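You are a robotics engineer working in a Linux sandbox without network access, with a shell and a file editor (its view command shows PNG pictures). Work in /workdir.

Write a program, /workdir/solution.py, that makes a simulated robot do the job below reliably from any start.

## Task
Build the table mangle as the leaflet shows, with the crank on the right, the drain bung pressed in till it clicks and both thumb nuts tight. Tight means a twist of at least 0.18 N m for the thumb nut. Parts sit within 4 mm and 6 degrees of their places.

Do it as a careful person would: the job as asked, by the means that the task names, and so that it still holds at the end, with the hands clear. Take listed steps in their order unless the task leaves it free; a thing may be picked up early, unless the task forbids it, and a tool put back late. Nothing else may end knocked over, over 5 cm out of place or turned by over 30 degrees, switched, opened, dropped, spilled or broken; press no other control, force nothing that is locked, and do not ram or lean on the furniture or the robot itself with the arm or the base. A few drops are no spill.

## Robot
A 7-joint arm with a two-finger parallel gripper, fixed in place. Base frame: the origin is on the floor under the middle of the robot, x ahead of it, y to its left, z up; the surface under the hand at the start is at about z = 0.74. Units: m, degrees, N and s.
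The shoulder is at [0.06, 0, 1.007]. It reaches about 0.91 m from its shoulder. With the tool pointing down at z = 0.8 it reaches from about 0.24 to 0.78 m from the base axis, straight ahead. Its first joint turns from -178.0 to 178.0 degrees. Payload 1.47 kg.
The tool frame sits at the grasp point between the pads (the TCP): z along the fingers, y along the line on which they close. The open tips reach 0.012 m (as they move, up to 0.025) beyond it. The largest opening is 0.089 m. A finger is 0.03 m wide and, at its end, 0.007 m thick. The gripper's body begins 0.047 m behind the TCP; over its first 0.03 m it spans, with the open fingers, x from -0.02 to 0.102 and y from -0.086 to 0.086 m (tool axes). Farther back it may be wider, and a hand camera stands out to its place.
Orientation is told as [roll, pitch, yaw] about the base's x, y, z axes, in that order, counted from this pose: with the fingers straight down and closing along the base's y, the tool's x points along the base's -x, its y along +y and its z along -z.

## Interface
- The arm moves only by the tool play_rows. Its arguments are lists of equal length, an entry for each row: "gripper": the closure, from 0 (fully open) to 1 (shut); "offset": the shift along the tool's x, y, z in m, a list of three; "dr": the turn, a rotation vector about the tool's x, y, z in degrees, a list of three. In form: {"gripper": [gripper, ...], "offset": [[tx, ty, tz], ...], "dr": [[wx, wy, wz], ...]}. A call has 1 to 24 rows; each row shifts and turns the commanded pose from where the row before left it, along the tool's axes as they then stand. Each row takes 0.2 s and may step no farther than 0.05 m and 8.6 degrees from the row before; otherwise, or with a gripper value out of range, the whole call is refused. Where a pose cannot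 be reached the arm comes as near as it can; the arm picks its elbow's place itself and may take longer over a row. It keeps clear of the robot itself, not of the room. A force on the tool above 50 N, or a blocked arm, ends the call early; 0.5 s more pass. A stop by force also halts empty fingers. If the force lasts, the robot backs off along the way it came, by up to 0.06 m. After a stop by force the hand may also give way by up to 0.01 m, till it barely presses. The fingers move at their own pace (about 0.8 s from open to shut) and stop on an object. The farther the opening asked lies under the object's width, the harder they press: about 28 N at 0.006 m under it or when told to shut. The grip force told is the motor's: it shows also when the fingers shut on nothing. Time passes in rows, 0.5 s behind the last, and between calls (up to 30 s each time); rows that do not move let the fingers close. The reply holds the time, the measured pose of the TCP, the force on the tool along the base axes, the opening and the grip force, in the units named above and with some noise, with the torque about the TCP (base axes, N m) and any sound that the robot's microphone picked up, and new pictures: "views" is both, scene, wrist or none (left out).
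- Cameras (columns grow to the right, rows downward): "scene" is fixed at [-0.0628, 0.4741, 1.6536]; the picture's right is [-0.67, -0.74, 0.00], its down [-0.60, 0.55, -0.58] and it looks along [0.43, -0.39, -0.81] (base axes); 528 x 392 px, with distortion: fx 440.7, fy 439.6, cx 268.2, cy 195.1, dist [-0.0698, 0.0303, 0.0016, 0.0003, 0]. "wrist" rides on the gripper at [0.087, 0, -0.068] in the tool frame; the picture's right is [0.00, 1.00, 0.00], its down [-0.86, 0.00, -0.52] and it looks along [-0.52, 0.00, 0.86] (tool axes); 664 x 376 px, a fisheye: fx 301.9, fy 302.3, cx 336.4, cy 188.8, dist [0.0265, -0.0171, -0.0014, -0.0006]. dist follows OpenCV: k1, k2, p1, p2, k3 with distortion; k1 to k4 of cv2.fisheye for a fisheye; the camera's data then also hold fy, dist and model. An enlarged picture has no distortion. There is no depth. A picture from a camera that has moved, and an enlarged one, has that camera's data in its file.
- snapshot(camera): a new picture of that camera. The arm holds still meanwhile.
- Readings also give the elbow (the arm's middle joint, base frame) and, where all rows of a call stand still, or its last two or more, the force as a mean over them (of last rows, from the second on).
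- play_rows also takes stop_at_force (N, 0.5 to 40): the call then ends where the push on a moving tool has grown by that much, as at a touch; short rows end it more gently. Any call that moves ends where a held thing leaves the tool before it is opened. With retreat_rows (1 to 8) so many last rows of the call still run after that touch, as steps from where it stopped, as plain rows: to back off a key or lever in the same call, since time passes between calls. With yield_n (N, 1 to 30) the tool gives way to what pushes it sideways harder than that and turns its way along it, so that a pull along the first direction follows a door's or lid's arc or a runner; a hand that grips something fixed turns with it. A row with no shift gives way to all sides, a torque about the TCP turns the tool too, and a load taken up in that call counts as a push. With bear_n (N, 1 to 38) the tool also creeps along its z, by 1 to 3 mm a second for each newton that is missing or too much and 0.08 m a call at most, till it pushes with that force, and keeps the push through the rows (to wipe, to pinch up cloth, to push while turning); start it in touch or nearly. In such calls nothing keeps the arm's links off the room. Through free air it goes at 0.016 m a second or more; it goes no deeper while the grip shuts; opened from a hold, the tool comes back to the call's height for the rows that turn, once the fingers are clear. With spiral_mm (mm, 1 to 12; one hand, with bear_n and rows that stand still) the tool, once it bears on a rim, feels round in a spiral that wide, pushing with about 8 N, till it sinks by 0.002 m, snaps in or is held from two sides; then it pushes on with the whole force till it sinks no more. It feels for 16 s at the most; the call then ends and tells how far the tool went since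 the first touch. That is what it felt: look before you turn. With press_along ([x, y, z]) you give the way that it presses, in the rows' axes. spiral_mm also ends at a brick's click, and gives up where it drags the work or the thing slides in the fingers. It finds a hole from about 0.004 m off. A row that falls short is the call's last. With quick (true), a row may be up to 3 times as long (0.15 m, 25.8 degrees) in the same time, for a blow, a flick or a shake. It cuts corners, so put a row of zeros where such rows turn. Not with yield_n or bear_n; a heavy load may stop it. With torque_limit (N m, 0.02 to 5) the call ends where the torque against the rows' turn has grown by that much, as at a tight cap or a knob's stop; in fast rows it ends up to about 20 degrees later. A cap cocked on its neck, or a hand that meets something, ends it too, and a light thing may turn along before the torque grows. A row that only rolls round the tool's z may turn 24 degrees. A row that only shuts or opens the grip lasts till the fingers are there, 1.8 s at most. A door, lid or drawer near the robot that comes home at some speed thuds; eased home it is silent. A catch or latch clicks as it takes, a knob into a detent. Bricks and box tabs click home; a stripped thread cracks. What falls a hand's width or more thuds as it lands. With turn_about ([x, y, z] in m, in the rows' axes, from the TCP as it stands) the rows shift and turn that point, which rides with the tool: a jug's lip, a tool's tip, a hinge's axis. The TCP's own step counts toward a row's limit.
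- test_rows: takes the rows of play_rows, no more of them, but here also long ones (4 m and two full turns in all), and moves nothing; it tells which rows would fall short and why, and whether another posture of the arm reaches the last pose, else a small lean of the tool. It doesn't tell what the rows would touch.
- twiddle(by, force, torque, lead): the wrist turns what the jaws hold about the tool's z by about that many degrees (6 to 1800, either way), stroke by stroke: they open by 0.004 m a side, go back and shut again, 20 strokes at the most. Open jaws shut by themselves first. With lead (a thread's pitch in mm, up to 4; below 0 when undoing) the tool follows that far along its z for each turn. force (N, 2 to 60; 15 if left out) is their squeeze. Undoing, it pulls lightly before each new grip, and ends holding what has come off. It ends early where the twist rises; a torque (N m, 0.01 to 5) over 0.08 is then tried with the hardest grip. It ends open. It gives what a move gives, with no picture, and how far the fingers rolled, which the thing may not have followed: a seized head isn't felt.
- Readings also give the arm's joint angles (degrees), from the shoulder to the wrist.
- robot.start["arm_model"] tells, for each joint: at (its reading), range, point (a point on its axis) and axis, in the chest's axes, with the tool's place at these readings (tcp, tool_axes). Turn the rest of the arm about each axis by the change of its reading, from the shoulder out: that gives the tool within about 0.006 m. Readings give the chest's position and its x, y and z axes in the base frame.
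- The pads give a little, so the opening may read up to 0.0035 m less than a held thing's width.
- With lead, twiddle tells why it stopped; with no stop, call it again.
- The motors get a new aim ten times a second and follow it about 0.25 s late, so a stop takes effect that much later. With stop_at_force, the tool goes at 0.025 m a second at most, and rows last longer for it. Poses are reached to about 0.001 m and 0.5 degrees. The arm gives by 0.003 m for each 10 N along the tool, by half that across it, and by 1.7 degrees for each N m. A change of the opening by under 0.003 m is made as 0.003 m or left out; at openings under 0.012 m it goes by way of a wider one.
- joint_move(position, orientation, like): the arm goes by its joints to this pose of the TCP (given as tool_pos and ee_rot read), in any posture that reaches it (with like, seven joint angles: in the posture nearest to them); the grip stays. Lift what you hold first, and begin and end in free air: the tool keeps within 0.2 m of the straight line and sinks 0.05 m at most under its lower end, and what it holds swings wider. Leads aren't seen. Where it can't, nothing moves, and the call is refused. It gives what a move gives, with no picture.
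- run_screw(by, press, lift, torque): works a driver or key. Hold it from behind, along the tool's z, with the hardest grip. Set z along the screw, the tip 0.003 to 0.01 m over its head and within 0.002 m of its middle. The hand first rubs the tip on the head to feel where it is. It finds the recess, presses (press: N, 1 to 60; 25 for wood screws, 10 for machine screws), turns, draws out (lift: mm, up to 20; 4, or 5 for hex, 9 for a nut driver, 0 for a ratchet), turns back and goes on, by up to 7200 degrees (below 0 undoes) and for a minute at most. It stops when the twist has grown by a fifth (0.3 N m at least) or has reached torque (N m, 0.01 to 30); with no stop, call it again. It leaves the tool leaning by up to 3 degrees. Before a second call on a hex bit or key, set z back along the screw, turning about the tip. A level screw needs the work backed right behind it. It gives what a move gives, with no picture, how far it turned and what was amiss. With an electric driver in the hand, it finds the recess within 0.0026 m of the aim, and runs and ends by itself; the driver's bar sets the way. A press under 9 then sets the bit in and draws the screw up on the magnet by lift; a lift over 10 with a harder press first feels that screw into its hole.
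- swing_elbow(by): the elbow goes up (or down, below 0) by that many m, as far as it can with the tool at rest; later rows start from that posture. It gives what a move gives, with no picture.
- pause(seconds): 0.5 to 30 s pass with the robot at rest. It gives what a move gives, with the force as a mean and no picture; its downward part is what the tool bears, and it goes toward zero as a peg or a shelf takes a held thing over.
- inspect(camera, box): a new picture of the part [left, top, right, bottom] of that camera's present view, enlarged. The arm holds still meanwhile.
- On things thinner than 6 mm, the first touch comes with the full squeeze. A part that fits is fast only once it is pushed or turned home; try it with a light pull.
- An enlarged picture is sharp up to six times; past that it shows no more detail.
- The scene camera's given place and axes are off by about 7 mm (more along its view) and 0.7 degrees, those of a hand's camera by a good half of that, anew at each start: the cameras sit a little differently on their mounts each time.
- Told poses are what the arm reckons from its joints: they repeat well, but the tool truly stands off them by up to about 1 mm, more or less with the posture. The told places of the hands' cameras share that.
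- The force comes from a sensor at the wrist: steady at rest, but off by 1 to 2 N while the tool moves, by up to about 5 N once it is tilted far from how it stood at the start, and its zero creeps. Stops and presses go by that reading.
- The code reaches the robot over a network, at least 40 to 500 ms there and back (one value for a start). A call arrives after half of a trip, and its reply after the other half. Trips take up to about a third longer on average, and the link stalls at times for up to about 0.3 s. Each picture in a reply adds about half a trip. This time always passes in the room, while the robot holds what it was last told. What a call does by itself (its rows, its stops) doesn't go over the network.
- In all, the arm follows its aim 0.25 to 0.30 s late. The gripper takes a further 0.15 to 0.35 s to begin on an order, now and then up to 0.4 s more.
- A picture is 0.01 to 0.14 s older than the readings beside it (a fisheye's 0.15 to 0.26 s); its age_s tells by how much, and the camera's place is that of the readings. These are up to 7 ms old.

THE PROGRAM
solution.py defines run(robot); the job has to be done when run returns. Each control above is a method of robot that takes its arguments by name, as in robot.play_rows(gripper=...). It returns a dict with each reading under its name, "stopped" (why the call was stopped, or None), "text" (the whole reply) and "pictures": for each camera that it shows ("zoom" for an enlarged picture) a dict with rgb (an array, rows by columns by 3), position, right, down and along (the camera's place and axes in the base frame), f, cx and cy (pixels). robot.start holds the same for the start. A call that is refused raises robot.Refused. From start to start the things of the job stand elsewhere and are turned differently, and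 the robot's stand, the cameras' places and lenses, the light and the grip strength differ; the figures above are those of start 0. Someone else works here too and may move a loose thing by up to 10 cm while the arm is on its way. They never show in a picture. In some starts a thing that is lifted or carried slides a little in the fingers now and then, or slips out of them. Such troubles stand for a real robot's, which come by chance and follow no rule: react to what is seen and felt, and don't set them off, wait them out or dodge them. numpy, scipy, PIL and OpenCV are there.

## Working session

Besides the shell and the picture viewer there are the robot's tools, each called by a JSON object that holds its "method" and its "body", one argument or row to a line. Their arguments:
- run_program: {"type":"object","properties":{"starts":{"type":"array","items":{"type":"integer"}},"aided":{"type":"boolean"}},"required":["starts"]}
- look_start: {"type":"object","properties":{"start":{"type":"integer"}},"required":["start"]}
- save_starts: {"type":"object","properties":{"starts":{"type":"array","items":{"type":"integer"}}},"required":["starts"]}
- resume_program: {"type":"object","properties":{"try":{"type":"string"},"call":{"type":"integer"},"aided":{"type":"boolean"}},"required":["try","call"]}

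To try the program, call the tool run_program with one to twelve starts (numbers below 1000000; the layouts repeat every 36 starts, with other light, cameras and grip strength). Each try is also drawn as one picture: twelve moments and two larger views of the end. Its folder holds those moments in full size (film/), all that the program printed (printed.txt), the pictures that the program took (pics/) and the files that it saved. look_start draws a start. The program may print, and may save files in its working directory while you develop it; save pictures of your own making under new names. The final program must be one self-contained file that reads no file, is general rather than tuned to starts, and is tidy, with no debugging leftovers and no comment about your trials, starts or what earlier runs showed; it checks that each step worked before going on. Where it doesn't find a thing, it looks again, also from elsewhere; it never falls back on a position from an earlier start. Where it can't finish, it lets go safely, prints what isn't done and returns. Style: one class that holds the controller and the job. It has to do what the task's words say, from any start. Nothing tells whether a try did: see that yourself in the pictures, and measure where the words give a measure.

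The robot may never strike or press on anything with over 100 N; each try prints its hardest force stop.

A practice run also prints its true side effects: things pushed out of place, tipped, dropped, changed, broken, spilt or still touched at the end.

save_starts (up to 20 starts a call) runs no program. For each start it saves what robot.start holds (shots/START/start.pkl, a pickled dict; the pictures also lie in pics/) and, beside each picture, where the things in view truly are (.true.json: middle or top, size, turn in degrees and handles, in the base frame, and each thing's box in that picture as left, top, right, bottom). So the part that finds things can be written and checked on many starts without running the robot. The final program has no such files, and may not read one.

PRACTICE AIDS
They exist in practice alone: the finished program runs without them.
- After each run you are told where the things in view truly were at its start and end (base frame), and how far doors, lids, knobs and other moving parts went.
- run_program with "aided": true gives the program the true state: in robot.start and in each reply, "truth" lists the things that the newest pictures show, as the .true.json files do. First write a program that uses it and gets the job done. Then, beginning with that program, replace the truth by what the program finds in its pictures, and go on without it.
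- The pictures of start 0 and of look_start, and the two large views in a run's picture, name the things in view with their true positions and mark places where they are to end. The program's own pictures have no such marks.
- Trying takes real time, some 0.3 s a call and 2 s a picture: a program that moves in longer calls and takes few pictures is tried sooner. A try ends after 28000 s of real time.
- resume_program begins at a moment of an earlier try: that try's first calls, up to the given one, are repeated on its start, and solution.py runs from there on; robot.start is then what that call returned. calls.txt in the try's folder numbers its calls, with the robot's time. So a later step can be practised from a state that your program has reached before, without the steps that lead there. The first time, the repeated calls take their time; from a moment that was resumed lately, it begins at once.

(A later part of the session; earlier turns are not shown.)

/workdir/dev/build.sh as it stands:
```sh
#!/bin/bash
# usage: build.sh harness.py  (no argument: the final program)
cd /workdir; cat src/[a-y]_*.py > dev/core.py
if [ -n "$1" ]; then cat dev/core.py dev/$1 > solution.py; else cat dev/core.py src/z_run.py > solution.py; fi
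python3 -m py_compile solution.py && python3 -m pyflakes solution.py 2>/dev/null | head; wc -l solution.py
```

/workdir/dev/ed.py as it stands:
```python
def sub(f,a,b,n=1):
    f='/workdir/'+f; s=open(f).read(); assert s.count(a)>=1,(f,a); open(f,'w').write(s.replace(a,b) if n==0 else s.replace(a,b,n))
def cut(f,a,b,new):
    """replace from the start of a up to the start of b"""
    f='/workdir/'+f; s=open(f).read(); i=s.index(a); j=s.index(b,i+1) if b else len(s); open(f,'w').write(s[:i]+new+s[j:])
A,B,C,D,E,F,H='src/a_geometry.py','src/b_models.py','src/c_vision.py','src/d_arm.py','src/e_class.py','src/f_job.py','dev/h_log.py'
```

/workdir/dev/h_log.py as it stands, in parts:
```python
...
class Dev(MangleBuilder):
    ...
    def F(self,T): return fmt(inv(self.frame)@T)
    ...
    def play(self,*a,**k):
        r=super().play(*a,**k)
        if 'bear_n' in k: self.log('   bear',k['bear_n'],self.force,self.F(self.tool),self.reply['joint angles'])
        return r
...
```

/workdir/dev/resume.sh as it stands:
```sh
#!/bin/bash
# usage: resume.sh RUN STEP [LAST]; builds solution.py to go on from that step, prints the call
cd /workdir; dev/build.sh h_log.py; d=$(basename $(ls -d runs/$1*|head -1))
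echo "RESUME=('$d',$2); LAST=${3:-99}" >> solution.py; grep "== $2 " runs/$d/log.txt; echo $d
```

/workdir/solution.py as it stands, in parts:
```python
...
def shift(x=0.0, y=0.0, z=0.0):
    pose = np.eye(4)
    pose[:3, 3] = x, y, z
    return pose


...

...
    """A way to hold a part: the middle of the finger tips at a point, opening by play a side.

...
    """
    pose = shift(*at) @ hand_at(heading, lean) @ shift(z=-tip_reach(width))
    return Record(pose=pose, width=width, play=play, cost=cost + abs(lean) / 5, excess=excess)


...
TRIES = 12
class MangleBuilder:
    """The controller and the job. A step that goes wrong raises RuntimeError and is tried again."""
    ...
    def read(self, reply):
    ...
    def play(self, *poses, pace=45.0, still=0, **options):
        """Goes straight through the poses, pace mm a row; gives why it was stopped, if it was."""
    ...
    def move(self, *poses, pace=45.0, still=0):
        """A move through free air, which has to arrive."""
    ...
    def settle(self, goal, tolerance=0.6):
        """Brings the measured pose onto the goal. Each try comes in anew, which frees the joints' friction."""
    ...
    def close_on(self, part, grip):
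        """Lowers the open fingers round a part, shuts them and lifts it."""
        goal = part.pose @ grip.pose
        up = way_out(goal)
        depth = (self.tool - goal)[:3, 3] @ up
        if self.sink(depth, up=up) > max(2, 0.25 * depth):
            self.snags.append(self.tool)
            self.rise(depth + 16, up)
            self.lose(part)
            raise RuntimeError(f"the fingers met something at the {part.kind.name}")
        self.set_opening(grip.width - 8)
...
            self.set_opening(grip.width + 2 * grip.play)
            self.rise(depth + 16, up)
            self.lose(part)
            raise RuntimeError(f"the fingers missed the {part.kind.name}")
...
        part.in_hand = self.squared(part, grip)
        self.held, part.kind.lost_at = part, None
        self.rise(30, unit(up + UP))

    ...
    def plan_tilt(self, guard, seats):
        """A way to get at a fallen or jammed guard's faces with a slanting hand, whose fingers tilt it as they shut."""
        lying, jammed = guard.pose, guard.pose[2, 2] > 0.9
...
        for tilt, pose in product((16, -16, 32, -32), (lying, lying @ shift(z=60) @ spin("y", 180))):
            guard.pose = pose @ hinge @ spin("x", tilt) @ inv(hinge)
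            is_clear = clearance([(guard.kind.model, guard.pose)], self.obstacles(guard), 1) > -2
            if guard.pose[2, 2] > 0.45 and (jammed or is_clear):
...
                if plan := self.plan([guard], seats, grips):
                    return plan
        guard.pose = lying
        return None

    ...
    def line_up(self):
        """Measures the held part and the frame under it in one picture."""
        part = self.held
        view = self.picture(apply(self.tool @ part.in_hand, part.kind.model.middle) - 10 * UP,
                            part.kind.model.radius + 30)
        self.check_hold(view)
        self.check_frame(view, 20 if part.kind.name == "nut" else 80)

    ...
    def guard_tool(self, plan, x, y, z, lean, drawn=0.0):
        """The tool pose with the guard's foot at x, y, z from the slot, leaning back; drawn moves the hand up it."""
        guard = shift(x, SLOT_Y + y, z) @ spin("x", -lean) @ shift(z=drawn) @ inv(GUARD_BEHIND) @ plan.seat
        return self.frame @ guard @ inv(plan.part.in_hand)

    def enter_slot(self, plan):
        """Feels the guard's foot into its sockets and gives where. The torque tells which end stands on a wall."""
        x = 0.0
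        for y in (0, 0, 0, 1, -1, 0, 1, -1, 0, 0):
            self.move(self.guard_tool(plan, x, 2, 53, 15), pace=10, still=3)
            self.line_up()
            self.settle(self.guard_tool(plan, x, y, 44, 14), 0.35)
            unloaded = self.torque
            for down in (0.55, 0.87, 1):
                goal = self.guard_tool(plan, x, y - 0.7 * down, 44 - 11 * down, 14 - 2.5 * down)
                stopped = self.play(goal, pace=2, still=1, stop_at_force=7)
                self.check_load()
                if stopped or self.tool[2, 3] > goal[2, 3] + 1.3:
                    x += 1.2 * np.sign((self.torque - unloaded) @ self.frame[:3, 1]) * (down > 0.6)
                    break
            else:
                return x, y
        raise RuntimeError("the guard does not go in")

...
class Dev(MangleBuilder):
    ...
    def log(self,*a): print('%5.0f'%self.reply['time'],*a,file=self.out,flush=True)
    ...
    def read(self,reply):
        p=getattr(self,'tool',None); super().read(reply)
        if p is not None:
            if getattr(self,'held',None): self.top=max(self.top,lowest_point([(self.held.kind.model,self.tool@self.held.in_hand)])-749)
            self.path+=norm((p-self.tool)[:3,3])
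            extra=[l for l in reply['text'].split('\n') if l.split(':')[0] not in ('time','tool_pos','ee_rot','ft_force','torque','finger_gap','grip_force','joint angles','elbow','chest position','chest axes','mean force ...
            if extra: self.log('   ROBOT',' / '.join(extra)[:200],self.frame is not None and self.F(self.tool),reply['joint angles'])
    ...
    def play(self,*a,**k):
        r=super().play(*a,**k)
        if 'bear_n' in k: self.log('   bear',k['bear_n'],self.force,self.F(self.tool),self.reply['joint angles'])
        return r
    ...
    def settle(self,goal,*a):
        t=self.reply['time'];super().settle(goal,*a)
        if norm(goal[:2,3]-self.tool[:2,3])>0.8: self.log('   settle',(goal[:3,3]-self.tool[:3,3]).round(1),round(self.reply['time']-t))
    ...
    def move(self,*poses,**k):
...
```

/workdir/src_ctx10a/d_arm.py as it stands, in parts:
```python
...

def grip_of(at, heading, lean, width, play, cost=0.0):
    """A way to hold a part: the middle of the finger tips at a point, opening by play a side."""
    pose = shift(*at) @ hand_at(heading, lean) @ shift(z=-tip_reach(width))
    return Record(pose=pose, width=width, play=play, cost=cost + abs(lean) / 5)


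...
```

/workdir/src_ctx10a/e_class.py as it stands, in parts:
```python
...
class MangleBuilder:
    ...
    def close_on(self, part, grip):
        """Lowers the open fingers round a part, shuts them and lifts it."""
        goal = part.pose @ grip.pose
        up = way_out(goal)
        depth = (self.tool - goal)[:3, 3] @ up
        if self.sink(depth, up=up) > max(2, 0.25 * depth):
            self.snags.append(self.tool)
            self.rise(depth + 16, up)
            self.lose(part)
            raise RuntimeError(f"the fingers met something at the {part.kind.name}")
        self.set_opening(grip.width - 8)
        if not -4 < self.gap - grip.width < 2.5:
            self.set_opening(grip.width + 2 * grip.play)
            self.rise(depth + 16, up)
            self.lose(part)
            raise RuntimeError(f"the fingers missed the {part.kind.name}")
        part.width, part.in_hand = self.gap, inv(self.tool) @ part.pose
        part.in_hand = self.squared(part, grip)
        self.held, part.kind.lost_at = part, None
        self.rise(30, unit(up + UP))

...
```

```bash
cd /workdir; cut -c1-190 runs/039_start57/log.txt | head -80
```

```text
 1114 /workdir/runs/039_start57
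 1114 == 13 fit_guard () call 374 real 0
 1118   plan cost 3.9 lift 0.0 take [268.7 160.9 0.8 | 5.1 0.3 0.2] grip [0.0 0.0 59.7 | 180.0 0.0 0.0] 0.2s
 1128    sink 29.4 left 0.0 F [ 1.2 -0.4  0.3] 
 1132   picked pic 2 merit 1.21 firm 0.49 moved [0.0 -1.4 -0.1 | -1.2 0.1 -0.2] gap 4.8 F [ 0.9 -0.2 -0.5] grip 26.8
 1140    hold guard pic 3 0.71 281 [-0.   0.2 -0.5] [ 0.  -0.   0.1]
 1140    frame 0.72 222 [0.6 -0.6 0.0 | 0.0 0.0 -0.0]
 1151    carried 19.9 s 364 mm top 56
 1164    frame 0.58 456 [0.1 0.2 0.1 | 0.0 0.0 0.1]
 1164   seat guard pic 4 merit 0.16 sup 0.29 n 299 off 5.4 [-0.2 63.4 13.1 | 0.2 0.3 2.3]
 1164 SAY Trouble: the guard is not in its place. pic 4 call 399
 1177    frame 0.49 599 [-0.4 -0.2 0.1 | 0.0 0.0 0.0]
 1177   seat guard pic 5 merit 0.14 sup 0.25 n 299 off 5.0 [-0.5 63.0 13.1 | 0.2 0.0 1.9]
 1197     match guard 1.32 sup 0.93 n 951 [3.6 66.2 14.6 | -0.5 -0.0 6.1] pics [6, 7, 8, 9]
 1197   stock () {'fallen': True} ['guard[3.6 66.2 14.6 | -0.5 -0.0 6.1]'] missing [] 2.8s
 1213   FORGET guard [3.6 66.2 14.6 | -0.5 -0.0 6.1] pic 12 merit 0.34 firm 0.51
 1213     match guard 1.15 sup 0.95 n 847 [3.7 66.7 15.1 | -0.1 0.0 6.1] pics [10, 11, 12]
 1220   plan None 0.6s
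 1220   plan None 0.1s
 1220   plan cost 5.5 lift 0.0 take [5.1 53.5 16.9 | 1.3 -24.4 -172.2] grip [0.0 0.0 68.7 | 180.0 0.0 0.0] 0.1s
 1229    sink 20.3 left 0.0 F [ 1.1 -0.4  0.4] 
 1236   FORGET guard [5.1 53.5 16.9 | 1.3 -24.4 -172.2] pic 13 merit 1.18 firm 0.93
 1236 SAY Trouble: the fingers missed the guard. pic 13 call 430
 1251    frame 0.48 612 [0.6 0.2 0.1 | 0.0 0.0 0.0]
 1251   seat guard pic 14 merit 0.14 sup 0.26 n 299 off 4.9 [-0.5 62.8 12.9 | 0.0 -0.1 1.9]
 1269     match guard 1.03 sup 0.77 n 884 [3.8 60.5 15.7 | 1.0 -9.1 -173.6] pics [15, 16, 17, 18]
 1269   stock () {'fallen': True} ['guard[3.8 60.5 15.7 | 1.0 -9.1 -173.6]'] missing [] 2.7s
 1285   FORGET guard [3.8 60.5 15.7 | 1.0 -9.1 -173.6] pic 21 merit 0.21 firm 0.49
 1285     match guard 1.11 sup 0.93 n 897 [2.8 67.0 16.5 | 0.1 -0.1 -173.9] pics [19, 20, 21]
 1292   plan None 0.6s
 1292   PRESS aside [2.8 67.0 16.5 | 0.1 -0.1 -173.9] ('tool', '[84.5 83.5 103.4 | -0.0 -175.7 39.0]') 0.1s
 1292   FORGET guard [2.8 67.0 16.5 | 0.1 -0.1 -173.9] pic 22 merit 1.17 firm 0.93
 1302    sink 12.1 left 0.0 F [ 1.1 -0.5  0.2] 
 1306 SAY Trouble: the guard had to be pushed. pic 22 call 459
 1320    frame 0.48 601 [-0.2 0.0 0.1 | 0.0 0.0 0.0]
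 1320   seat guard pic 23 merit 0.14 sup 0.26 n 299 off 5.0 [-0.8 62.9 13.0 | 0.2 0.0 1.9]
 1340     match guard 1.21 sup 0.88 n 866 [3.1 66.6 15.3 | -0.1 -0.1 6.0] pics [24, 25, 26, 27]
 1340   stock () {'fallen': True} ['guard[3.1 66.6 15.3 | -0.1 -0.1 6.0]'] missing [] 3.2s
 1357   FORGET guard [3.1 66.6 15.3 | -0.1 -0.1 6.0] pic 30 merit 0.26 firm 0.38
 1357     match guard 1.18 sup 0.95 n 782 [2.9 66.7 15.0 | -0.0 0.1 6.0] pics [28, 29, 30]
 1364   plan None 0.7s
 1364   plan None 0.1s
 1364   plan cost 6.1 lift 0.0 take [4.3 53.6 16.9 | 1.1 -24.2 -172.3] grip [0.0 0.0 68.7 | 180.0 0.0 0.0] 0.1s
 1379    sink 20.1 left 0.0 F [ 1.1 -0.4  0.2] 
 1386   FORGET guard [4.3 53.6 16.9 | 1.1 -24.2 -172.3] pic 31 merit 1.18 firm 0.94
 1386 SAY Trouble: the fingers missed the guard. pic 31 call 493
 1400    frame 0.49 597 [-0.3 -0.4 0.3 | 0.0 0.0 0.1]
 1400   seat guard pic 32 merit 0.18 sup 0.30 n 299 off 5.7 [-1.0 63.7 12.9 | 0.3 0.2 2.2]
 1420     match guard 1.21 sup 0.95 n 959 [4.2 66.3 14.6 | -0.4 -0.1 5.7] pics [33, 34, 35, 36]
 1420   stock () {'fallen': True} ['guard[4.2 66.3 14.6 | -0.4 -0.1 5.7]'] missing [] 3.0s
 1436   FORGET guard [4.2 66.3 14.6 | -0.4 -0.1 5.7] pic 39 merit 0.24 firm 0.26
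 1436     match guard 1.17 sup 0.94 n 897 [3.7 66.8 14.7 | -0.2 0.1 5.7] pics [37, 38, 39]
 1443   plan None 0.6s
 1443   PRESS aside [3.7 66.8 14.7 | -0.2 0.1 5.7] ('tool', '[-80.6 67.3 101.9 | -0.0 175.7 -39.0]') 0.2s
 1443   FORGET guard [3.7 66.8 14.7 | -0.2 0.1 5.7] pic 40 merit 1.19 firm 0.95
 1454    sink 18.8 left 0.0 F [ 0.9 -0.7  0.3] 
 1457 SAY Trouble: the guard had to be pushed. pic 40 call 522
 1471    frame 0.50 603 [0.0 0.2 0.2 | 0.0 0.0 0.0]
 1471   seat guard pic 41 merit 0.17 sup 0.29 n 299 off 5.9 [0.6 64.0 13.0 | 0.6 0.4 2.2]
 1489     match guard 0.96 sup 0.75 n 802 [3.4 58.1 13.5 | -7.5 0.9 5.4] pics [42, 43, 44, 45]
 1489   stock () {'fallen': True} ['guard[3.4 58.1 13.5 | -7.5 0.9 5.4]'] missing [] 2.9s
 1504   FORGET guard [3.4 58.1 13.5 | -7.5 0.9 5.4] pic 48 merit 0.46 firm 0.47
 1504     match guard 0.85 sup 0.77 n 866 [3.0 56.0 18.7 | -10.8 0.3 5.5] pics [46, 47, 48]
 1511   plan cost 12.2 lift 0.0 take [3.0 56.0 18.7 | -0.4 -16.4 -173.7] grip [-25.0 0.0 59.7 | 180.0 0.0 0.0] 0.7s
 1523    sink 29.2 left 0.0 F [ 1.  -0.3 -0.1] 
 1530   FORGET guard [5.3 56.4 18.2 | 0.7 -16.2 -173.6] pic 50 merit 0.94 firm 0.78
 1530 SAY Trouble: the fingers missed the guard. pic 50 call 555
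 1545    frame 0.47 609 [0.1 -0.1 0.1 | 0.0 0.0 0.0]
 1545   seat guard pic 51 merit 0.22 sup 0.29 n 299 off 5.0 [-0.5 63.2 13.0 | 0.6 -0.1 1.7]
 1563     match guard 1.31 sup 0.93 n 839 [4.0 64.6 13.7 | -0.4 -0.0 4.5] pics [52, 53, 54, 55]
 1563   stock () {'fallen': True} ['guard[4.0 64.6 13.7 | -0.4 -0.0 4.5]'] missing [] 2.6s
 1580   FORGET guard [4.0 64.6 13.7 | -0.4 -0.0 4.5] pic 58 merit -0.16 firm 0.00
 1580     match guard 1.22 sup 0.93 n 937 [3.7 65.2 15.6 | -0.0 0.0 -175.6] pics [56, 57, 58]
 1587   plan None 0.6s
 1587   PRESS aside [3.7 65.2 15.6 | -0.0 0.0 -175.6] ('tool', '[-80.3 71.5 100.6 | -0.0 -175.7 39.0]') 0.1s
 1587   FORGET guard [3.7 65.2 15.6 | -0.0 0.0 -175.6] pic 59 merit 1.17 firm 0.91
 1598    sink 17.5 left 0.0 F [ 0.4 -0.7  0.1] 
 1602 SAY Trouble: the guard had to be pushed. pic 59 call 584
 1616    frame 0.51 601 [-0.1 0.0 0.1 | 0.0 0.0 0.0]
 1616   seat guard pic 60 merit 0.69 sup 0.83 n 285 off 4.8 [-0.1 62.4 13.0 | -0.7 0.8 3.3]
```

```bash
cd /workdir; cat > /tmp/e.py <<'EOF'
exec(open('/workdir/dev/ed.py').read())
sub(D,'''def grip_of(at, heading, lean, width, play, cost=0.0):
    """A way to hold a part: the middle of the finger tips at a point, opening by play a side."""''','''def grip_of(at, heading, lean, width, play, cost=0.0, excess=2.5):
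    """A way to hold a part: the middle of the finger tips at a point, opening by play a side.

    Once they have shut, the opening may exceed the width by the excess.
    """''')
sub(D,"play=play, cost=cost + abs(lean) / 5)","play=play, cost=cost + abs(lean) / 5, excess=excess)")
sub(E,"if not -4 < self.gap - grip.width < 2.5:","if not -4 < self.gap - grip.width < grip.excess:")
sub(E,"part.width, part.in_hand = self.gap, inv(self.tool) @ part.pose","part.width, part.in_hand = min(self.gap, grip.width), inv(self.tool) @ part.pose")
sub(E,"hinge, depth = (shift(z=48), 44) if jammed else (np.eye(4), 37)","hinge, depth, excess = (shift(z=52), 45, 9) if jammed else (np.eye(4), 37, 2.5)")
sub(E,"""                play = (60 - hinge[2, 3]) * np.sin(np.radians(abs(tilt))) + 2.5
                grips = [grip_of((x, 0, depth), 0, 0, 5, play, abs(x)) for x in (0, 30, -30)]""","""                play = (16 if jammed else 60) * np.sin(np.radians(abs(tilt))) + 2.5
                grips = [grip_of((x, 0, depth), 0, 0, 5, play, abs(x), excess) for x in (0, 30, -30)]""")
EOF
python3 /tmp/e.py; dev/resume.sh 037_start57 13; cat > dev/x_wedge.py <<'EOF'
def enter_slot(self,plan):
    if self.attempt==0:
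        self.move(self.guard_tool(plan, 0, 2, 53, 15), pace=10, still=3); self.line_up()
        self.settle(self.guard_tool(plan, 1.5, 0, 44, 14), 0.35); self.play(self.guard_tool(plan,1.5,-0.7,34,11.5),pace=2); return 1.5,0
    r=MangleBuilder.enter_slot(self,plan); self.log('ENTERED',r); return r
Dev.enter_slot=enter_slot; TRIES=5
EOF
cat dev/x_wedge.py >> solution.py
```

```text
2146 solution.py
 1113 == 13 fit_guard () call 374 real 1276
037_start57
```

{"method": "resume_program", "body": {
  "try": "037_start57",
  "call": 374
}}

```text
start 57: the program ran to its end; ended at 1523 s after 208 calls; force stops 0; side effects: none; picture: runs/040_start57/film.png
truly, at the start (base frame, m): drip pan middle [0.059, 0.535, 0.759], turned -34.0 degrees; crank roller middle [0.418, 0.175, 0.771], turned 45.0 degrees; plain roller middle [0.141, 0.636, 0.776], turned 45.0 degrees; bronze bearing middle [0.474, 0.324, 0.762], turned -61.0 degrees; pressure block middle [0.504, 0.204, 0.765], turned 145.0 degrees; pressure spring middle [0.525, 0.364, 0.76], turned -76.0 degrees; bronze bearing middle [0.541, 0.162, 0.762], turned 133.0 degrees; pressure block middle [0.548, 0.305, 0.765], turned -30.0 degrees; pressure spring middle [0.566, 0.34, 0.76], turned -45.0 degrees; top bar middle [0.194, 0.697, 0.763], turned -45.0 degrees; splash guard middle [0.605, 0.336, 0.779], turned -45.0 degrees; thumb nut middle [0.576, 0.265, 0.757], turned -45.0 degrees; thumb nut middle [0.637, 0.237, 0.757], turned -120.0 degrees; drain bung middle [0.143, 0.382, 0.757], turned 119.0 degrees; mangle frame middle [0.307, 0.42, 0.846], turned -45.0 degrees; mangle board middle [0.318, 0.431, 0.751], turned -45.0 degrees
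truly, at the end (base frame, m): drip pan middle [0.305, 0.418, 0.773], turned -45.0 degrees; crank roller middle [0.322, 0.397, 0.803], turned -135.0 degrees; plain roller middle [0.304, 0.418, 0.861], turned 45.0 degrees; bronze bearing middle [0.23, 0.492, 0.812], turned -45.0 degrees; pressure block middle [0.23, 0.492, 0.889], turned 135.0 degrees; pressure spring middle [0.231, 0.492, 0.907], turned -53.0 degrees; bronze bearing middle [0.378, 0.342, 0.812], turned 135.0 degrees; pressure block middle [0.378, 0.343, 0.889], turned -45.0 degrees; pressure spring middle [0.379, 0.344, 0.907], turned -25.0 degrees; top bar middle [0.304, 0.418, 0.926], turned -45.0 degrees; splash guard middle [0.346, 0.458, 0.793], turned -45.0 degrees; thumb nut middle [0.393, 0.358, 0.94], turned -62.0 degrees; thumb nut middle [0.215, 0.477, 0.94], turned -138.0 degrees; drain bung middle [0.324, 0.359, 0.776], turned 62.0 degrees; mangle frame middle [0.307, 0.42, 0.846], turned -45.0 degrees; mangle board middle [0.318, 0.431, 0.751], turned -45.0 degrees
The mangle is built.
```

```bash
cd /workdir; grep -v "match\|stock\|   frame" runs/040_start57/log.txt | cut -c1-170 | head -50
```

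```text
 1114 /workdir/runs/040_start57
 1114 == 13 fit_guard () call 374 real 0
 1118   plan cost 3.9 lift 0.0 take [268.7 160.9 0.8 | 5.1 0.3 0.2] grip [0.0 0.0 59.7 | 180.0 0.0 0.0] 0.3s
 1130    sink 30.4 left 0.0 F [ 0.8 -0.3  0.2] 
 1134   picked pic 2 merit 1.10 firm 0.54 moved [0.0 -1.3 0.0 | -1.1 0.2 -0.1] gap 4.8 F [ 1.1 -0.6 -0.4] grip 25.9
 1141    hold guard pic 3 0.66 281 [-0.   0.2 -0.2] [ 0.1 -0.   0.1]
 1145    carried 12.5 s 356 mm top 55
 1158   seat guard pic 4 merit 0.18 sup 0.28 n 299 off 3.7 [2.5 60.6 13.1 | -0.1 0.1 2.1]
 1158 SAY Trouble: the guard is not in its place. pic 4 call 396
 1173   seat guard pic 5 merit 0.17 sup 0.28 n 297 off 3.7 [2.6 60.4 13.1 | -0.2 0.0 2.1]
 1208   FORGET guard [2.8 65.2 14.3 | -0.4 -0.1 5.7] pic 12 merit 0.49 firm 0.59
 1215   plan None 0.7s
 1215   plan None 0.1s
 1215   plan cost 5.8 lift 0.0 take [4.1 51.5 17.1 | 1.1 -24.4 -172.6] grip [0.0 0.0 69.7 | 180.0 0.0 0.0] 0.1s
 1226    sink 18.9 left 0.0 F [ 1.  -0.3  0.3] 
 1231    ROBOT stopped in row 2: the held thing left the tool; the commanded pose is now the measured one [1.7 74.8 114.3 | -9.0 177.1 -25.4] [30.1, 41.4, 37.6, 82.0, -20
 1231   SLIP guard after 1230.7 s, 2206 mm [3.5 55.4 47.6 | 1.2 -24.7 -172.5] call 426
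 1231   FORGET guard [3.5 55.4 47.6 | 1.2 -24.7 -172.5] pic 13 merit 1.15 firm 0.85
 1231 SAY Trouble: the guard slipped out of the fingers. pic 13 call 426
 1245   seat guard pic 14 merit 0.08 sup 0.29 n 281 off 4.2 [0.8 61.8 12.9 | -0.4 0.0 0.8]
 1281   FORGET guard [6.1 65.7 12.6 | -6.4 7.0 11.2] pic 21 merit 0.13 firm 0.45
 1288   plan cost 11.7 lift 0.0 take [5.4 70.3 13.7 | -2.4 8.0 10.7] grip [29.3 0.0 59.3 | 179.3 0.0 -15.7] 0.7s
 1301    sink 47.8 left 0.0 F [ 0.9 -0.5  0.2] 
 1305   picked pic 23 merit 0.86 firm 0.57 moved [0.3 -0.3 -1.3 | 0.1 -0.6 0.1] gap 4.8 F [ 0.6 -0.7 -1. ] grip 26.3
 1310    hold guard pic 24 0.82 262 [0.  0.2 0.3] [ 0.1 -0.   0.1]
 1322    hold guard pic 25 0.83 262 [ 0.1 -0.   0.5] [ 0.1 -0.   0. ]
 1337    hold guard pic 26 0.81 264 [ 0.1 -0.   0.6] [ 0.1 -0.  -0. ]
 1347    hold guard pic 27 0.82 266 [ 0.  -0.   0.2] [ 0. -0. -0.]
 1356    hold guard pic 28 0.83 267 [-0.  0. -0.] [ 0. -0.  0.]
 1367    hold guard pic 29 0.76 256 [ 0.1 -0.1  0.5] [ 0.  -0.   0.1]
 1380    hold guard pic 30 0.81 254 [ 0.1 -0.   0.7] [ 0.  0. -0.]
 1392    hold guard pic 31 0.81 257 [0.1 0.  0.4] [ 0.  0. -0.]
 1402    hold guard pic 32 0.80 256 [ 0.  -0.   0.1] [0. 0. 0.]
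 1411    hold guard pic 33 0.80 257 [0. 0. 0.] [0. 0. 0.]
 1420 SAY Trouble: the guard does not go in. pic 33 call 530
 1422    hold guard pic 34 0.71 263 [0.1 0.1 0.3] [-0.1  0.  -0. ]
 1434    sink 21.0 left 10.5 F [ 3.4  1.6 -0.5] [6.9 71.1 15.8 | -1.8 6.9 10.7]
 1434    carried 130.0 s 437 mm top 56
 1462   FORGET guard [5.2 70.1 12.3 | -2.3 7.4 11.2] pic 37 merit 0.86 firm 0.57
 1468   plan cost 10.8 lift 0.0 take [8.5 74.5 13.4 | -1.0 7.4 11.4] grip [29.3 0.0 59.3 | 179.3 0.0 -15.7] 0.7s
 1479    sink 46.8 left 0.0 F [ 1.2 -0.1  0.2] 
 1483   picked pic 39 merit 1.04 firm 0.71 moved [-0.1 -0.7 -1.8 | -0.2 -0.3 0.1] gap 4.8 F [ 1.2 -0.4 -0.5] grip 26.8
 1488    hold guard pic 40 0.83 260 [-0.   0.2  0. ] [ 0.1 -0.   0.2]
 1501 ENTERED (0.0, 0)
 1501    carried 19.2 s 99 mm top 55
 1512   seat guard pic 41 merit 1.30 sup 0.92 n 284 off 1.4 [1.0 56.4 13.3 | -0.8 -0.2 0.3]
 1512 SAY The mangle is built. pic 41 call 578
 1523 mem 340 cpu 25
```

```bash
cd /workdir; cat > /tmp/e.py <<'EOF'
exec(open('/workdir/dev/ed.py').read())
sub(F,"* (down > 0.6)","* (down > 0.6 or y == 0)")
sub(H,"""        if 'bear_n' in k:""","""        if k.get('stop_at_force')==7: self.log('   slot',r and 'stop',self.F(self.tool@self.held.in_hand),'dz %.1f'%(self.tool[2,3]-a[0][2,3]),(self.torque@self.frame[:3,:3]).round(2))
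        if 'bear_n' in k:""")
EOF
python3 /tmp/e.py; dev/build.sh h_log.py; echo "QUICK=True; DROPS={'*':0.3,'guard':0.5}" >> solution.py
```

```text
2147 solution.py
```

{"method": "run_program", "body": {
  "starts": [59,60,61,62,63,64,65,66]
}}

```text
start 59: the program ran to its end; ended at 1565 s after 578 calls; force stops 8, the hardest at 69 N; side effects: none; picture: runs/041_start59/film.png
truly, at the start (base frame, m): drip pan middle [0.33, 0.27, 0.759], turned -90.0 degrees; crank roller middle [0.319, -0.272, 0.771], turned 0.0 degrees; plain roller middle [0.45, 0.25, 0.776], turned 0.0 degrees; bronze bearing middle [0.45, -0.203, 0.762], turned -96.0 degrees; pressure block middle [0.502, -0.245, 0.765], turned 159.0 degrees; pressure spring middle [0.532, -0.185, 0.76], turned 65.0 degrees; bronze bearing middle [0.446, -0.248, 0.762], turned 13.0 degrees; pressure block middle [0.481, -0.314, 0.765], turned 175.0 degrees; pressure spring middle [0.407, -0.277, 0.76], turned -110.0 degrees; top bar middle [0.53, 0.255, 0.763], turned -90.0 degrees; splash guard middle [0.565, -0.29, 0.779], turned -90.0 degrees; thumb nut middle [0.527, -0.319, 0.757], turned -168.0 degrees; thumb nut middle [0.495, -0.38, 0.757], turned -90.0 degrees; drain bung middle [0.298, -0.001, 0.757], turned -166.0 degrees; mangle frame middle [0.414, -0.02, 0.846], turned -90.0 degrees; mangle board middle [0.43, -0.02, 0.751], turned -90.0 degrees
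truly, at the end (base frame, m): drip pan middle [0.411, -0.021, 0.773], turned -90.0 degrees; crank roller middle [0.408, -0.046, 0.803], turned 180.0 degrees; plain roller middle [0.411, -0.019, 0.861], turned 180.0 degrees; bronze bearing middle [0.41, -0.126, 0.812], turned -90.0 degrees; pressure block middle [0.594, 0.035, 0.763], turned -178.0 degrees; pressure spring middle [0.532, -0.185, 0.76], turned 65.0 degrees; bronze bearing middle [0.41, 0.085, 0.812], turned 90.0 degrees; pressure block middle [0.41, 0.084, 0.889], turned -90.0 degrees; pressure spring middle [0.407, -0.277, 0.76], turned -110.0 degrees; top bar middle [0.532, 0.268, 0.763], turned -91.0 degrees; splash guard middle [0.565, -0.29, 0.779], turned -90.0 degrees; thumb nut middle [0.527, -0.319, 0.757], turned -168.0 degrees; thumb nut middle [0.495, -0.38, 0.757], turned -90.0 degrees; drain bung middle [0.383, -0.076, 0.776], turned 19.0 degrees; mangle frame middle [0.414, -0.02, 0.846], turned -90.0 degrees; mangle board middle [0.43, -0.02, 0.751], turned -90.0 degrees
Stopped: a step went wrong too often. Not done: the right pressure block, the left spring, the right spring, the top bar, the left thumb nut, the right thumb nut, the splash guard.

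start 60: the program ran to its end; ended at 628 s after 315 calls; force stops 0; side effects: none; picture: runs/041_start60/film.png
truly, at the start (base frame, m): drip pan middle [0.089, 0.567, 0.759], turned 137.0 degrees; crank roller middle [0.488, 0.175, 0.771], turned 45.0 degrees; plain roller middle [0.212, 0.636, 0.776], turned 45.0 degrees; bronze bearing middle [0.491, 0.286, 0.762], turned -150.0 degrees; pressure block middle [0.597, 0.216, 0.765], turned -45.0 degrees; pressure spring middle [0.602, 0.425, 0.76], turned -56.0 degrees; bronze bearing middle [0.552, 0.25, 0.762], turned -15.0 degrees; pressure block middle [0.64, 0.173, 0.765], turned -45.0 degrees; pressure spring middle [0.605, 0.308, 0.76], turned -45.0 degrees; top bar middle [0.265, 0.697, 0.763], turned -45.0 degrees; splash guard middle [0.675, 0.336, 0.779], turned -45.0 degrees; thumb nut middle [0.663, 0.288, 0.757], turned 93.0 degrees; thumb nut middle [0.674, 0.22, 0.757], turned -72.0 degrees; drain bung middle [0.168, 0.424, 0.757], turned 116.0 degrees; orange t-shirt middle [-0.004, 0.811, 0.777], its own corners (two of the hem, then the upper outer ends) [[0.055, 0.758, 0.746], [-0.002, 0.803, 0.746], [0.031, 0.915, 0.746], [-0.02, 0.718, 0.746]], the middle of its top edge [-0.047, 0.887, 0.75], 20% lying open; dryer basket middle [0.005, 0.815, 0.785], turned 45.0 degrees
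truly, at the end (base frame, m): drip pan middle [0.376, 0.418, 0.773], turned -45.0 degrees; crank roller middle [0.401, 0.405, 0.83], turned 45.0 degrees; plain roller middle [0.212, 0.636, 0.776], turned 44.0 degrees; bronze bearing middle [0.449, 0.343, 0.812], turned -45.0 degrees; pressure block middle [0.561, 0.191, 0.765], turned -47.0 degrees; pressure spring middle [0.602, 0.425, 0.76], turned -56.0 degrees; bronze bearing middle [0.3, 0.491, 0.812], turned -45.0 degrees; pressure block middle [0.619, 0.153, 0.765], turned -47.0 degrees; pressure spring middle [0.605, 0.308, 0.76], turned -45.0 degrees; top bar middle [0.265, 0.697, 0.763], turned -45.0 degrees; splash guard middle [0.675, 0.336, 0.779], turned -45.0 degrees; thumb nut middle [0.663, 0.288, 0.757], turned 93.0 degrees; thumb nut middle [0.674, 0.22, 0.757], turned -72.0 degrees; drain bung middle [0.395, 0.359, 0.776], turned 65.0 degrees; mangle frame middle [0.378, 0.42, 0.846], turned -45.0 degrees; mangle board middle [0.389, 0.431, 0.751], turned -45.0 degrees
Stopped: a step went wrong too often. Not done: the crank roller, the plain roller, the left pressure block, the right pressure block, the left spring, the right spring, the top bar, the left thumb nut, the right thumb nut, the splash guard.

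start 61: the program ran to its end; ended at 1232 s after 537 calls; force stops 2, the hardest at 50 N; side effects: none; picture: runs/041_start61/film.png
truly, at the start (base frame, m): drip pan middle [0.495, -0.042, 0.759], turned -135.0 degrees; crank roller middle [0.104, -0.418, 0.771], turned -45.0 degrees; plain roller middle [0.566, -0.141, 0.776], turned -45.0 degrees; bronze bearing middle [0.246, -0.454, 0.762], turned 101.0 degrees; pressure block middle [0.141, -0.5, 0.765], turned -157.0 degrees; pressure spring middle [0.334, -0.503, 0.76], turned 159.0 degrees; bronze bearing middle [0.194, -0.52, 0.762], turned 163.0 degrees; pressure block middle [0.104, -0.544, 0.765], turned -162.0 degrees; pressure spring middle [0.254, -0.534, 0.76], turned -156.0 degrees; top bar middle [0.626, -0.194, 0.763], turned -135.0 degrees; splash guard middle [0.265, -0.605, 0.779], turned -135.0 degrees; thumb nut middle [0.211, -0.602, 0.757], turned 98.0 degrees; thumb nut middle [0.14, -0.61, 0.757], turned -35.0 degrees; drain bung middle [0.351, -0.133, 0.757], turned 18.0 degrees; mangle frame middle [0.349, -0.307, 0.846], turned -135.0 degrees; mangle board middle [0.361, -0.318, 0.751], turned -135.0 degrees
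truly, at the end (base frame, m): drip pan middle [0.347, -0.305, 0.773], turned -135.0 degrees; crank roller middle [0.327, -0.32, 0.803], turned 135.0 degrees; plain roller middle [0.346, -0.305, 0.862], turned -45.0 degrees; pressure block middle [0.272, -0.379, 0.889], turned -135.0 degrees; bronze bearing middle [0.272, -0.378, 0.812], turned -135.0 degrees; pressure block middle [0.421, -0.23, 0.889], turned -135.0 degrees; top bar middle [0.347, -0.305, 0.926], turned -135.0 degrees; splash guard middle [0.366, -0.508, 0.759], turned -138.0 degrees; thumb nut middle [0.406, -0.215, 0.946], turned 97.0 degrees; thumb nut middle [0.287, -0.393, 0.946], turned -37.0 degrees; drain bung middle [0.289, -0.324, 0.776], turned -26.0 degrees; mangle frame middle [0.349, -0.307, 0.846], turned -135.0 degrees; mangle board middle [0.361, -0.318, 0.751], turned -135.0 degrees; mangle leaflet middle [0.537, -0.492, 0.883], turned -135.0 degrees
Stopped: a step went wrong too often. Not done: the splash guard.

start 62: the program ran to its end; ended at 2154 s after 557 calls; force stops 0; side effects: wr bearing0 on the floor; picture: runs/041_start62/film.png
truly, at the start (base frame, m): drip pan middle [0.113, 0.566, 0.759], turned -45.0 degrees; crank roller middle [0.488, 0.175, 0.771], turned 45.0 degrees; plain roller middle [0.212, 0.636, 0.776], turned 45.0 degrees; bronze bearing middle [0.493, 0.311, 0.762], turned -30.0 degrees; pressure block middle [0.574, 0.198, 0.765], turned 86.0 degrees; pressure spring middle [0.59, 0.423, 0.76], turned -93.0 degrees; bronze bearing middle [0.541, 0.26, 0.762], turned 77.0 degrees; pressure block middle [0.631, 0.154, 0.765], turned -73.0 degrees; pressure spring middle [0.578, 0.303, 0.76], turned 166.0 degrees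; top bar middle [0.265, 0.697, 0.763], turned -45.0 degrees; splash guard middle [0.675, 0.336, 0.779], turned -45.0 degrees; thumb nut middle [0.647, 0.265, 0.757], turned -45.0 degrees; thumb nut middle [0.689, 0.223, 0.757], turned -45.0 degrees; drain bung middle [0.262, 0.356, 0.757], turned -103.0 degrees; mangle frame middle [0.378, 0.42, 0.846], turned -45.0 degrees; mangle board middle [0.389, 0.431, 0.751], turned -45.0 degrees
truly, at the end (base frame, m): drip pan middle [0.375, 0.417, 0.773], turned -45.0 degrees; crank roller middle [0.488, 0.175, 0.77], turned 45.0 degrees; plain roller middle [0.212, 0.636, 0.776], turned 45.0 degrees; bronze bearing middle [0.223, 0.14, 0.013], turned 129.0 degrees; pressure block middle [0.574, 0.198, 0.765], turned 86.0 degrees; pressure spring middle [0.59, 0.423, 0.76], turned -93.0 degrees; bronze bearing middle [0.3, 0.492, 0.812], turned 136.0 degrees; pressure block middle [0.631, 0.154, 0.765], turned -73.0 degrees; pressure spring middle [0.578, 0.303, 0.76], turned 166.0 degrees; top bar middle [0.265, 0.697, 0.763], turned -45.0 degrees; splash guard middle [0.675, 0.336, 0.779], turned -45.0 degrees; thumb nut middle [0.647, 0.265, 0.757], turned -45.0 degrees; thumb nut middle [0.689, 0.223, 0.757], turned -45.0 degrees; drain bung middle [0.394, 0.358, 0.776], turned 63.0 degrees; mangle frame middle [0.378, 0.42, 0.846], turned -45.0 degrees; mangle board middle [0.389, 0.431, 0.751], turned -45.0 degrees
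Stopped: a step went wrong too often. Not done: the right bearing, the crank roller, the plain roller, the left pressure block, the right pressure block, the left spring, the right spring, the top bar, the left thumb nut, the right thumb nut, the splash guard.

start 63: the program ran to its end; ended at 1698 s after 740 calls; force stops 0; side effects: none; picture: runs/041_start63/film.png
truly, at the start (base frame, m): drip pan middle [0.042, 0.495, 0.759], turned -45.0 degrees; crank roller middle [0.418, 0.104, 0.771], turned 45.0 degrees; plain roller middle [0.141, 0.566, 0.776], turned 45.0 degrees; bronze bearing middle [0.423, 0.199, 0.762], turned -42.0 degrees; pressure block middle [0.527, 0.145, 0.765], turned -45.0 degrees; pressure spring middle [0.549, 0.068, 0.76], turned 34.0 degrees; bronze bearing middle [0.484, 0.187, 0.762], turned -45.0 degrees; pressure block middle [0.569, 0.103, 0.765], turned -45.0 degrees; pressure spring middle [0.503, 0.248, 0.76], turned 98.0 degrees; top bar middle [0.194, 0.626, 0.763], turned -45.0 degrees; splash guard middle [0.605, 0.265, 0.779], turned -45.0 degrees; thumb nut middle [0.576, 0.195, 0.757], turned -45.0 degrees; thumb nut middle [0.629, 0.17, 0.757], turned -83.0 degrees; drain bung middle [0.144, 0.335, 0.757], turned -158.0 degrees; mangle frame middle [0.307, 0.349, 0.846], turned -45.0 degrees; mangle board middle [0.318, 0.361, 0.751], turned -45.0 degrees
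truly, at the end (base frame, m): drip pan middle [0.304, 0.347, 0.773], turned -45.0 degrees; crank roller middle [0.322, 0.328, 0.803], turned -135.0 degrees; plain roller middle [0.304, 0.347, 0.862], turned -135.0 degrees; bronze bearing middle [0.378, 0.272, 0.812], turned -45.0 degrees; pressure block middle [0.378, 0.272, 0.889], turned -45.0 degrees; pressure spring middle [0.378, 0.271, 0.907], turned 28.0 degrees; bronze bearing middle [0.23, 0.421, 0.812], turned -45.0 degrees; pressure block middle [0.23, 0.42, 0.889], turned -45.0 degrees; pressure spring middle [0.229, 0.42, 0.907], turned 127.0 degrees; top bar middle [0.304, 0.347, 0.926], turned -45.0 degrees; splash guard middle [0.346, 0.387, 0.793], turned -45.0 degrees; thumb nut middle [0.215, 0.406, 0.946], turned -46.0 degrees; thumb nut middle [0.393, 0.287, 0.946], turned -78.0 degrees; drain bung middle [0.323, 0.288, 0.776], turned 66.0 degrees; mangle frame middle [0.307, 0.349, 0.846], turned -45.0 degrees; mangle board middle [0.318, 0.361, 0.751], turned -45.0 degrees
The mangle is built.

start 64: the program ran to its end; ended at 3107 s after 1504 calls; force stops 0; side effects: none; picture: runs/041_start64/film.png
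truly, at the start (base frame, m): drip pan middle [0.48, 0.32, 0.759], turned -90.0 degrees; crank roller middle [0.469, -0.222, 0.771], turned 0.0 degrees; plain roller middle [0.6, 0.3, 0.776], turned 0.0 degrees; bronze bearing middle [0.548, -0.134, 0.762], turned 53.0 degrees; pressure block middle [0.575, -0.27, 0.765], turned -90.0 degrees; pressure spring middle [0.703, -0.353, 0.76], turned -128.0 degrees; bronze bearing middle [0.544, -0.212, 0.762], turned -44.0 degrees; pressure block middle [0.581, -0.314, 0.765], turned 65.0 degrees; pressure spring middle [0.616, -0.214, 0.76], turned -105.0 degrees; top bar middle [0.7, 0.012, 0.755], turned -86.0 degrees; splash guard middle [0.715, -0.24, 0.779], turned -90.0 degrees; thumb nut middle [0.66, -0.231, 0.757], turned -170.0 degrees; thumb nut middle [0.645, -0.33, 0.757], turned -90.0 degrees; drain bung middle [0.441, 0.133, 0.757], turned 69.0 degrees; mangle frame middle [0.564, 0.03, 0.846], turned -90.0 degrees; mangle board middle [0.58, 0.03, 0.751], turned -90.0 degrees
truly, at the end (base frame, m): drip pan middle [0.56, 0.028, 0.773], turned 90.0 degrees; crank roller middle [0.469, -0.222, 0.77], turned 0.0 degrees; plain roller middle [0.601, 0.3, 0.776], turned 0.0 degrees; bronze bearing middle [0.549, -0.134, 0.762], turned 53.0 degrees; pressure block middle [0.576, -0.27, 0.765], turned -90.0 degrees; pressure spring middle [0.704, -0.353, 0.76], turned -128.0 degrees; bronze bearing middle [0.545, -0.212, 0.762], turned -44.0 degrees; pressure block middle [0.582, -0.314, 0.765], turned 65.0 degrees; pressure spring middle [0.617, -0.214, 0.76], turned -105.0 degrees; top bar middle [0.701, 0.012, 0.755], turned -86.0 degrees; splash guard middle [0.716, -0.24, 0.779], turned -90.0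 degrees; thumb nut middle [0.661, -0.231, 0.757], turned -170.0 degrees; thumb nut middle [0.646, -0.33, 0.757], turned -90.0 degrees; drain bung middle [0.505, 0.329, 0.757], turned -112.0 degrees; mangle frame middle [0.565, 0.03, 0.846], turned -90.0 degrees; mangle board middle [0.581, 0.03, 0.751], turned -90.0 degrees
Stopped: a step went wrong too often. Not done: the drain bung, the left bearing, the right bearing, the crank roller, the plain roller, the left pressure block, the right pressure block, the left spring, the right spring, the top bar, the left thumb nut, the right thumb nut, the splash guard.

start 65: the program ran to its end; ended at 1336 s after 628 calls; force stops 0; side effects: none; picture: runs/041_start65/film.png
truly, at the start (base frame, m): drip pan middle [0.113, 0.495, 0.759], turned -45.0 degrees; crank roller middle [0.488, 0.104, 0.771], turned 45.0 degrees; plain roller middle [0.212, 0.566, 0.776], turned 45.0 degrees; bronze bearing middle [0.518, 0.211, 0.762], turned -127.0 degrees; pressure block middle [0.619, 0.145, 0.765], turned 17.0 degrees; pressure spring middle [0.585, 0.276, 0.76], turned -148.0 degrees; bronze bearing middle [0.554, 0.164, 0.762], turned -40.0 degrees; pressure block middle [0.64, 0.103, 0.765], turned -45.0 degrees; pressure spring middle [0.605, 0.237, 0.76], turned -45.0 degrees; top bar middle [0.265, 0.626, 0.763], turned -45.0 degrees; splash guard middle [0.675, 0.265, 0.779], turned -45.0 degrees; thumb nut middle [0.647, 0.195, 0.757], turned -45.0 degrees; thumb nut middle [0.689, 0.152, 0.757], turned -45.0 degrees; drain bung middle [0.236, 0.325, 0.757], turned -120.0 degrees; mangle frame middle [0.378, 0.349, 0.846], turned -45.0 degrees; mangle board middle [0.389, 0.361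, 0.751], turned -45.0 degrees
truly, at the end (base frame, m): drip pan middle [0.376, 0.347, 0.773], turned -45.0 degrees; crank roller middle [0.392, 0.327, 0.803], turned -135.0 degrees; plain roller middle [0.375, 0.347, 0.861], turned 45.0 degrees; bronze bearing middle [0.449, 0.272, 0.812], turned 135.0 degrees; pressure block middle [0.301, 0.421, 0.889], turned -45.0 degrees; pressure spring middle [0.45, 0.272, 0.907], turned 162.0 degrees; bronze bearing middle [0.301, 0.421, 0.812], turned -45.0 degrees; pressure block middle [0.45, 0.273, 0.889], turned 135.0 degrees; pressure spring middle [0.301, 0.421, 0.907], turned -23.0 degrees; top bar middle [0.376, 0.347, 0.926], turned -45.0 degrees; splash guard middle [0.416, 0.387, 0.793], turned -45.0 degrees; thumb nut middle [0.286, 0.406, 0.946], turned -39.0 degrees; thumb nut middle [0.464, 0.287, 0.946], turned -42.0 degrees; drain bung middle [0.395, 0.288, 0.776], turned 62.0 degrees; mangle frame middle [0.378, 0.35, 0.846], turned -45.0 degrees; mangle board middle [0.389, 0.361, 0.751], turned -45.0 degrees
The mangle is built.

start 66: the program ran to its end; ended at 1561 s after 768 calls; force stops 5, the hardest at 76 N; side effects: none; picture: runs/041_start66/film.png
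truly, at the start (base frame, m): drip pan middle [0.38, 0.42, 0.759], turned -90.0 degrees; crank roller middle [0.369, -0.122, 0.771], turned 0.0 degrees; plain roller middle [0.5, 0.4, 0.776], turned -7.0 degrees; bronze bearing middle [0.584, -0.025, 0.762], turned -4.0 degrees; pressure block middle [0.475, -0.17, 0.765], turned -90.0 degrees; pressure spring middle [0.502, -0.072, 0.76], turned -162.0 degrees; bronze bearing middle [0.452, -0.086, 0.762], turned -28.0 degrees; pressure block middle [0.505, -0.239, 0.765], turned 10.0 degrees; pressure spring middle [0.547, -0.129, 0.76], turned -73.0 degrees; top bar middle [0.58, 0.405, 0.763], turned -90.0 degrees; splash guard middle [0.615, -0.14, 0.779], turned -90.0 degrees; thumb nut middle [0.545, -0.17, 0.757], turned -90.0 degrees; thumb nut middle [0.574, -0.237, 0.757], turned 146.0 degrees; drain bung middle [0.329, 0.243, 0.757], turned -150.0 degrees; mangle frame middle [0.464, 0.13, 0.846], turned -90.0 degrees; mangle board middle [0.48, 0.13, 0.751], turned -90.0 degrees
truly, at the end (base frame, m): drip pan middle [0.46, 0.13, 0.773], turned -90.0 degrees; crank roller middle [0.458, 0.104, 0.803], turned 180.0 degrees; plain roller middle [0.461, 0.129, 0.862], turned 0.0 degrees; bronze bearing middle [0.46, 0.235, 0.812], turned -90.0 degrees; pressure block middle [0.46, 0.235, 0.889], turned -90.0 degrees; bronze bearing middle [0.46, 0.025, 0.812], turned 90.0 degrees; pressure block middle [0.46, 0.025, 0.889], turned -90.0 degrees; top bar middle [0.461, 0.131, 0.926], turned -90.0 degrees; splash guard middle [0.62, -0.008, 0.759], turned -91.0 degrees; thumb nut middle [0.481, 0.025, 0.946], turned -86.0 degrees; thumb nut middle [0.44, 0.235, 0.946], turned 142.0 degrees; drain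 bung middle [0.431, 0.076, 0.776], turned -118.0 degrees; mangle frame middle [0.464, 0.13, 0.846], turned -90.0 degrees; mangle board middle [0.48, 0.13, 0.751], turned -90.0 degrees
Stopped: a step went wrong too often. Not done: the splash guard.
```

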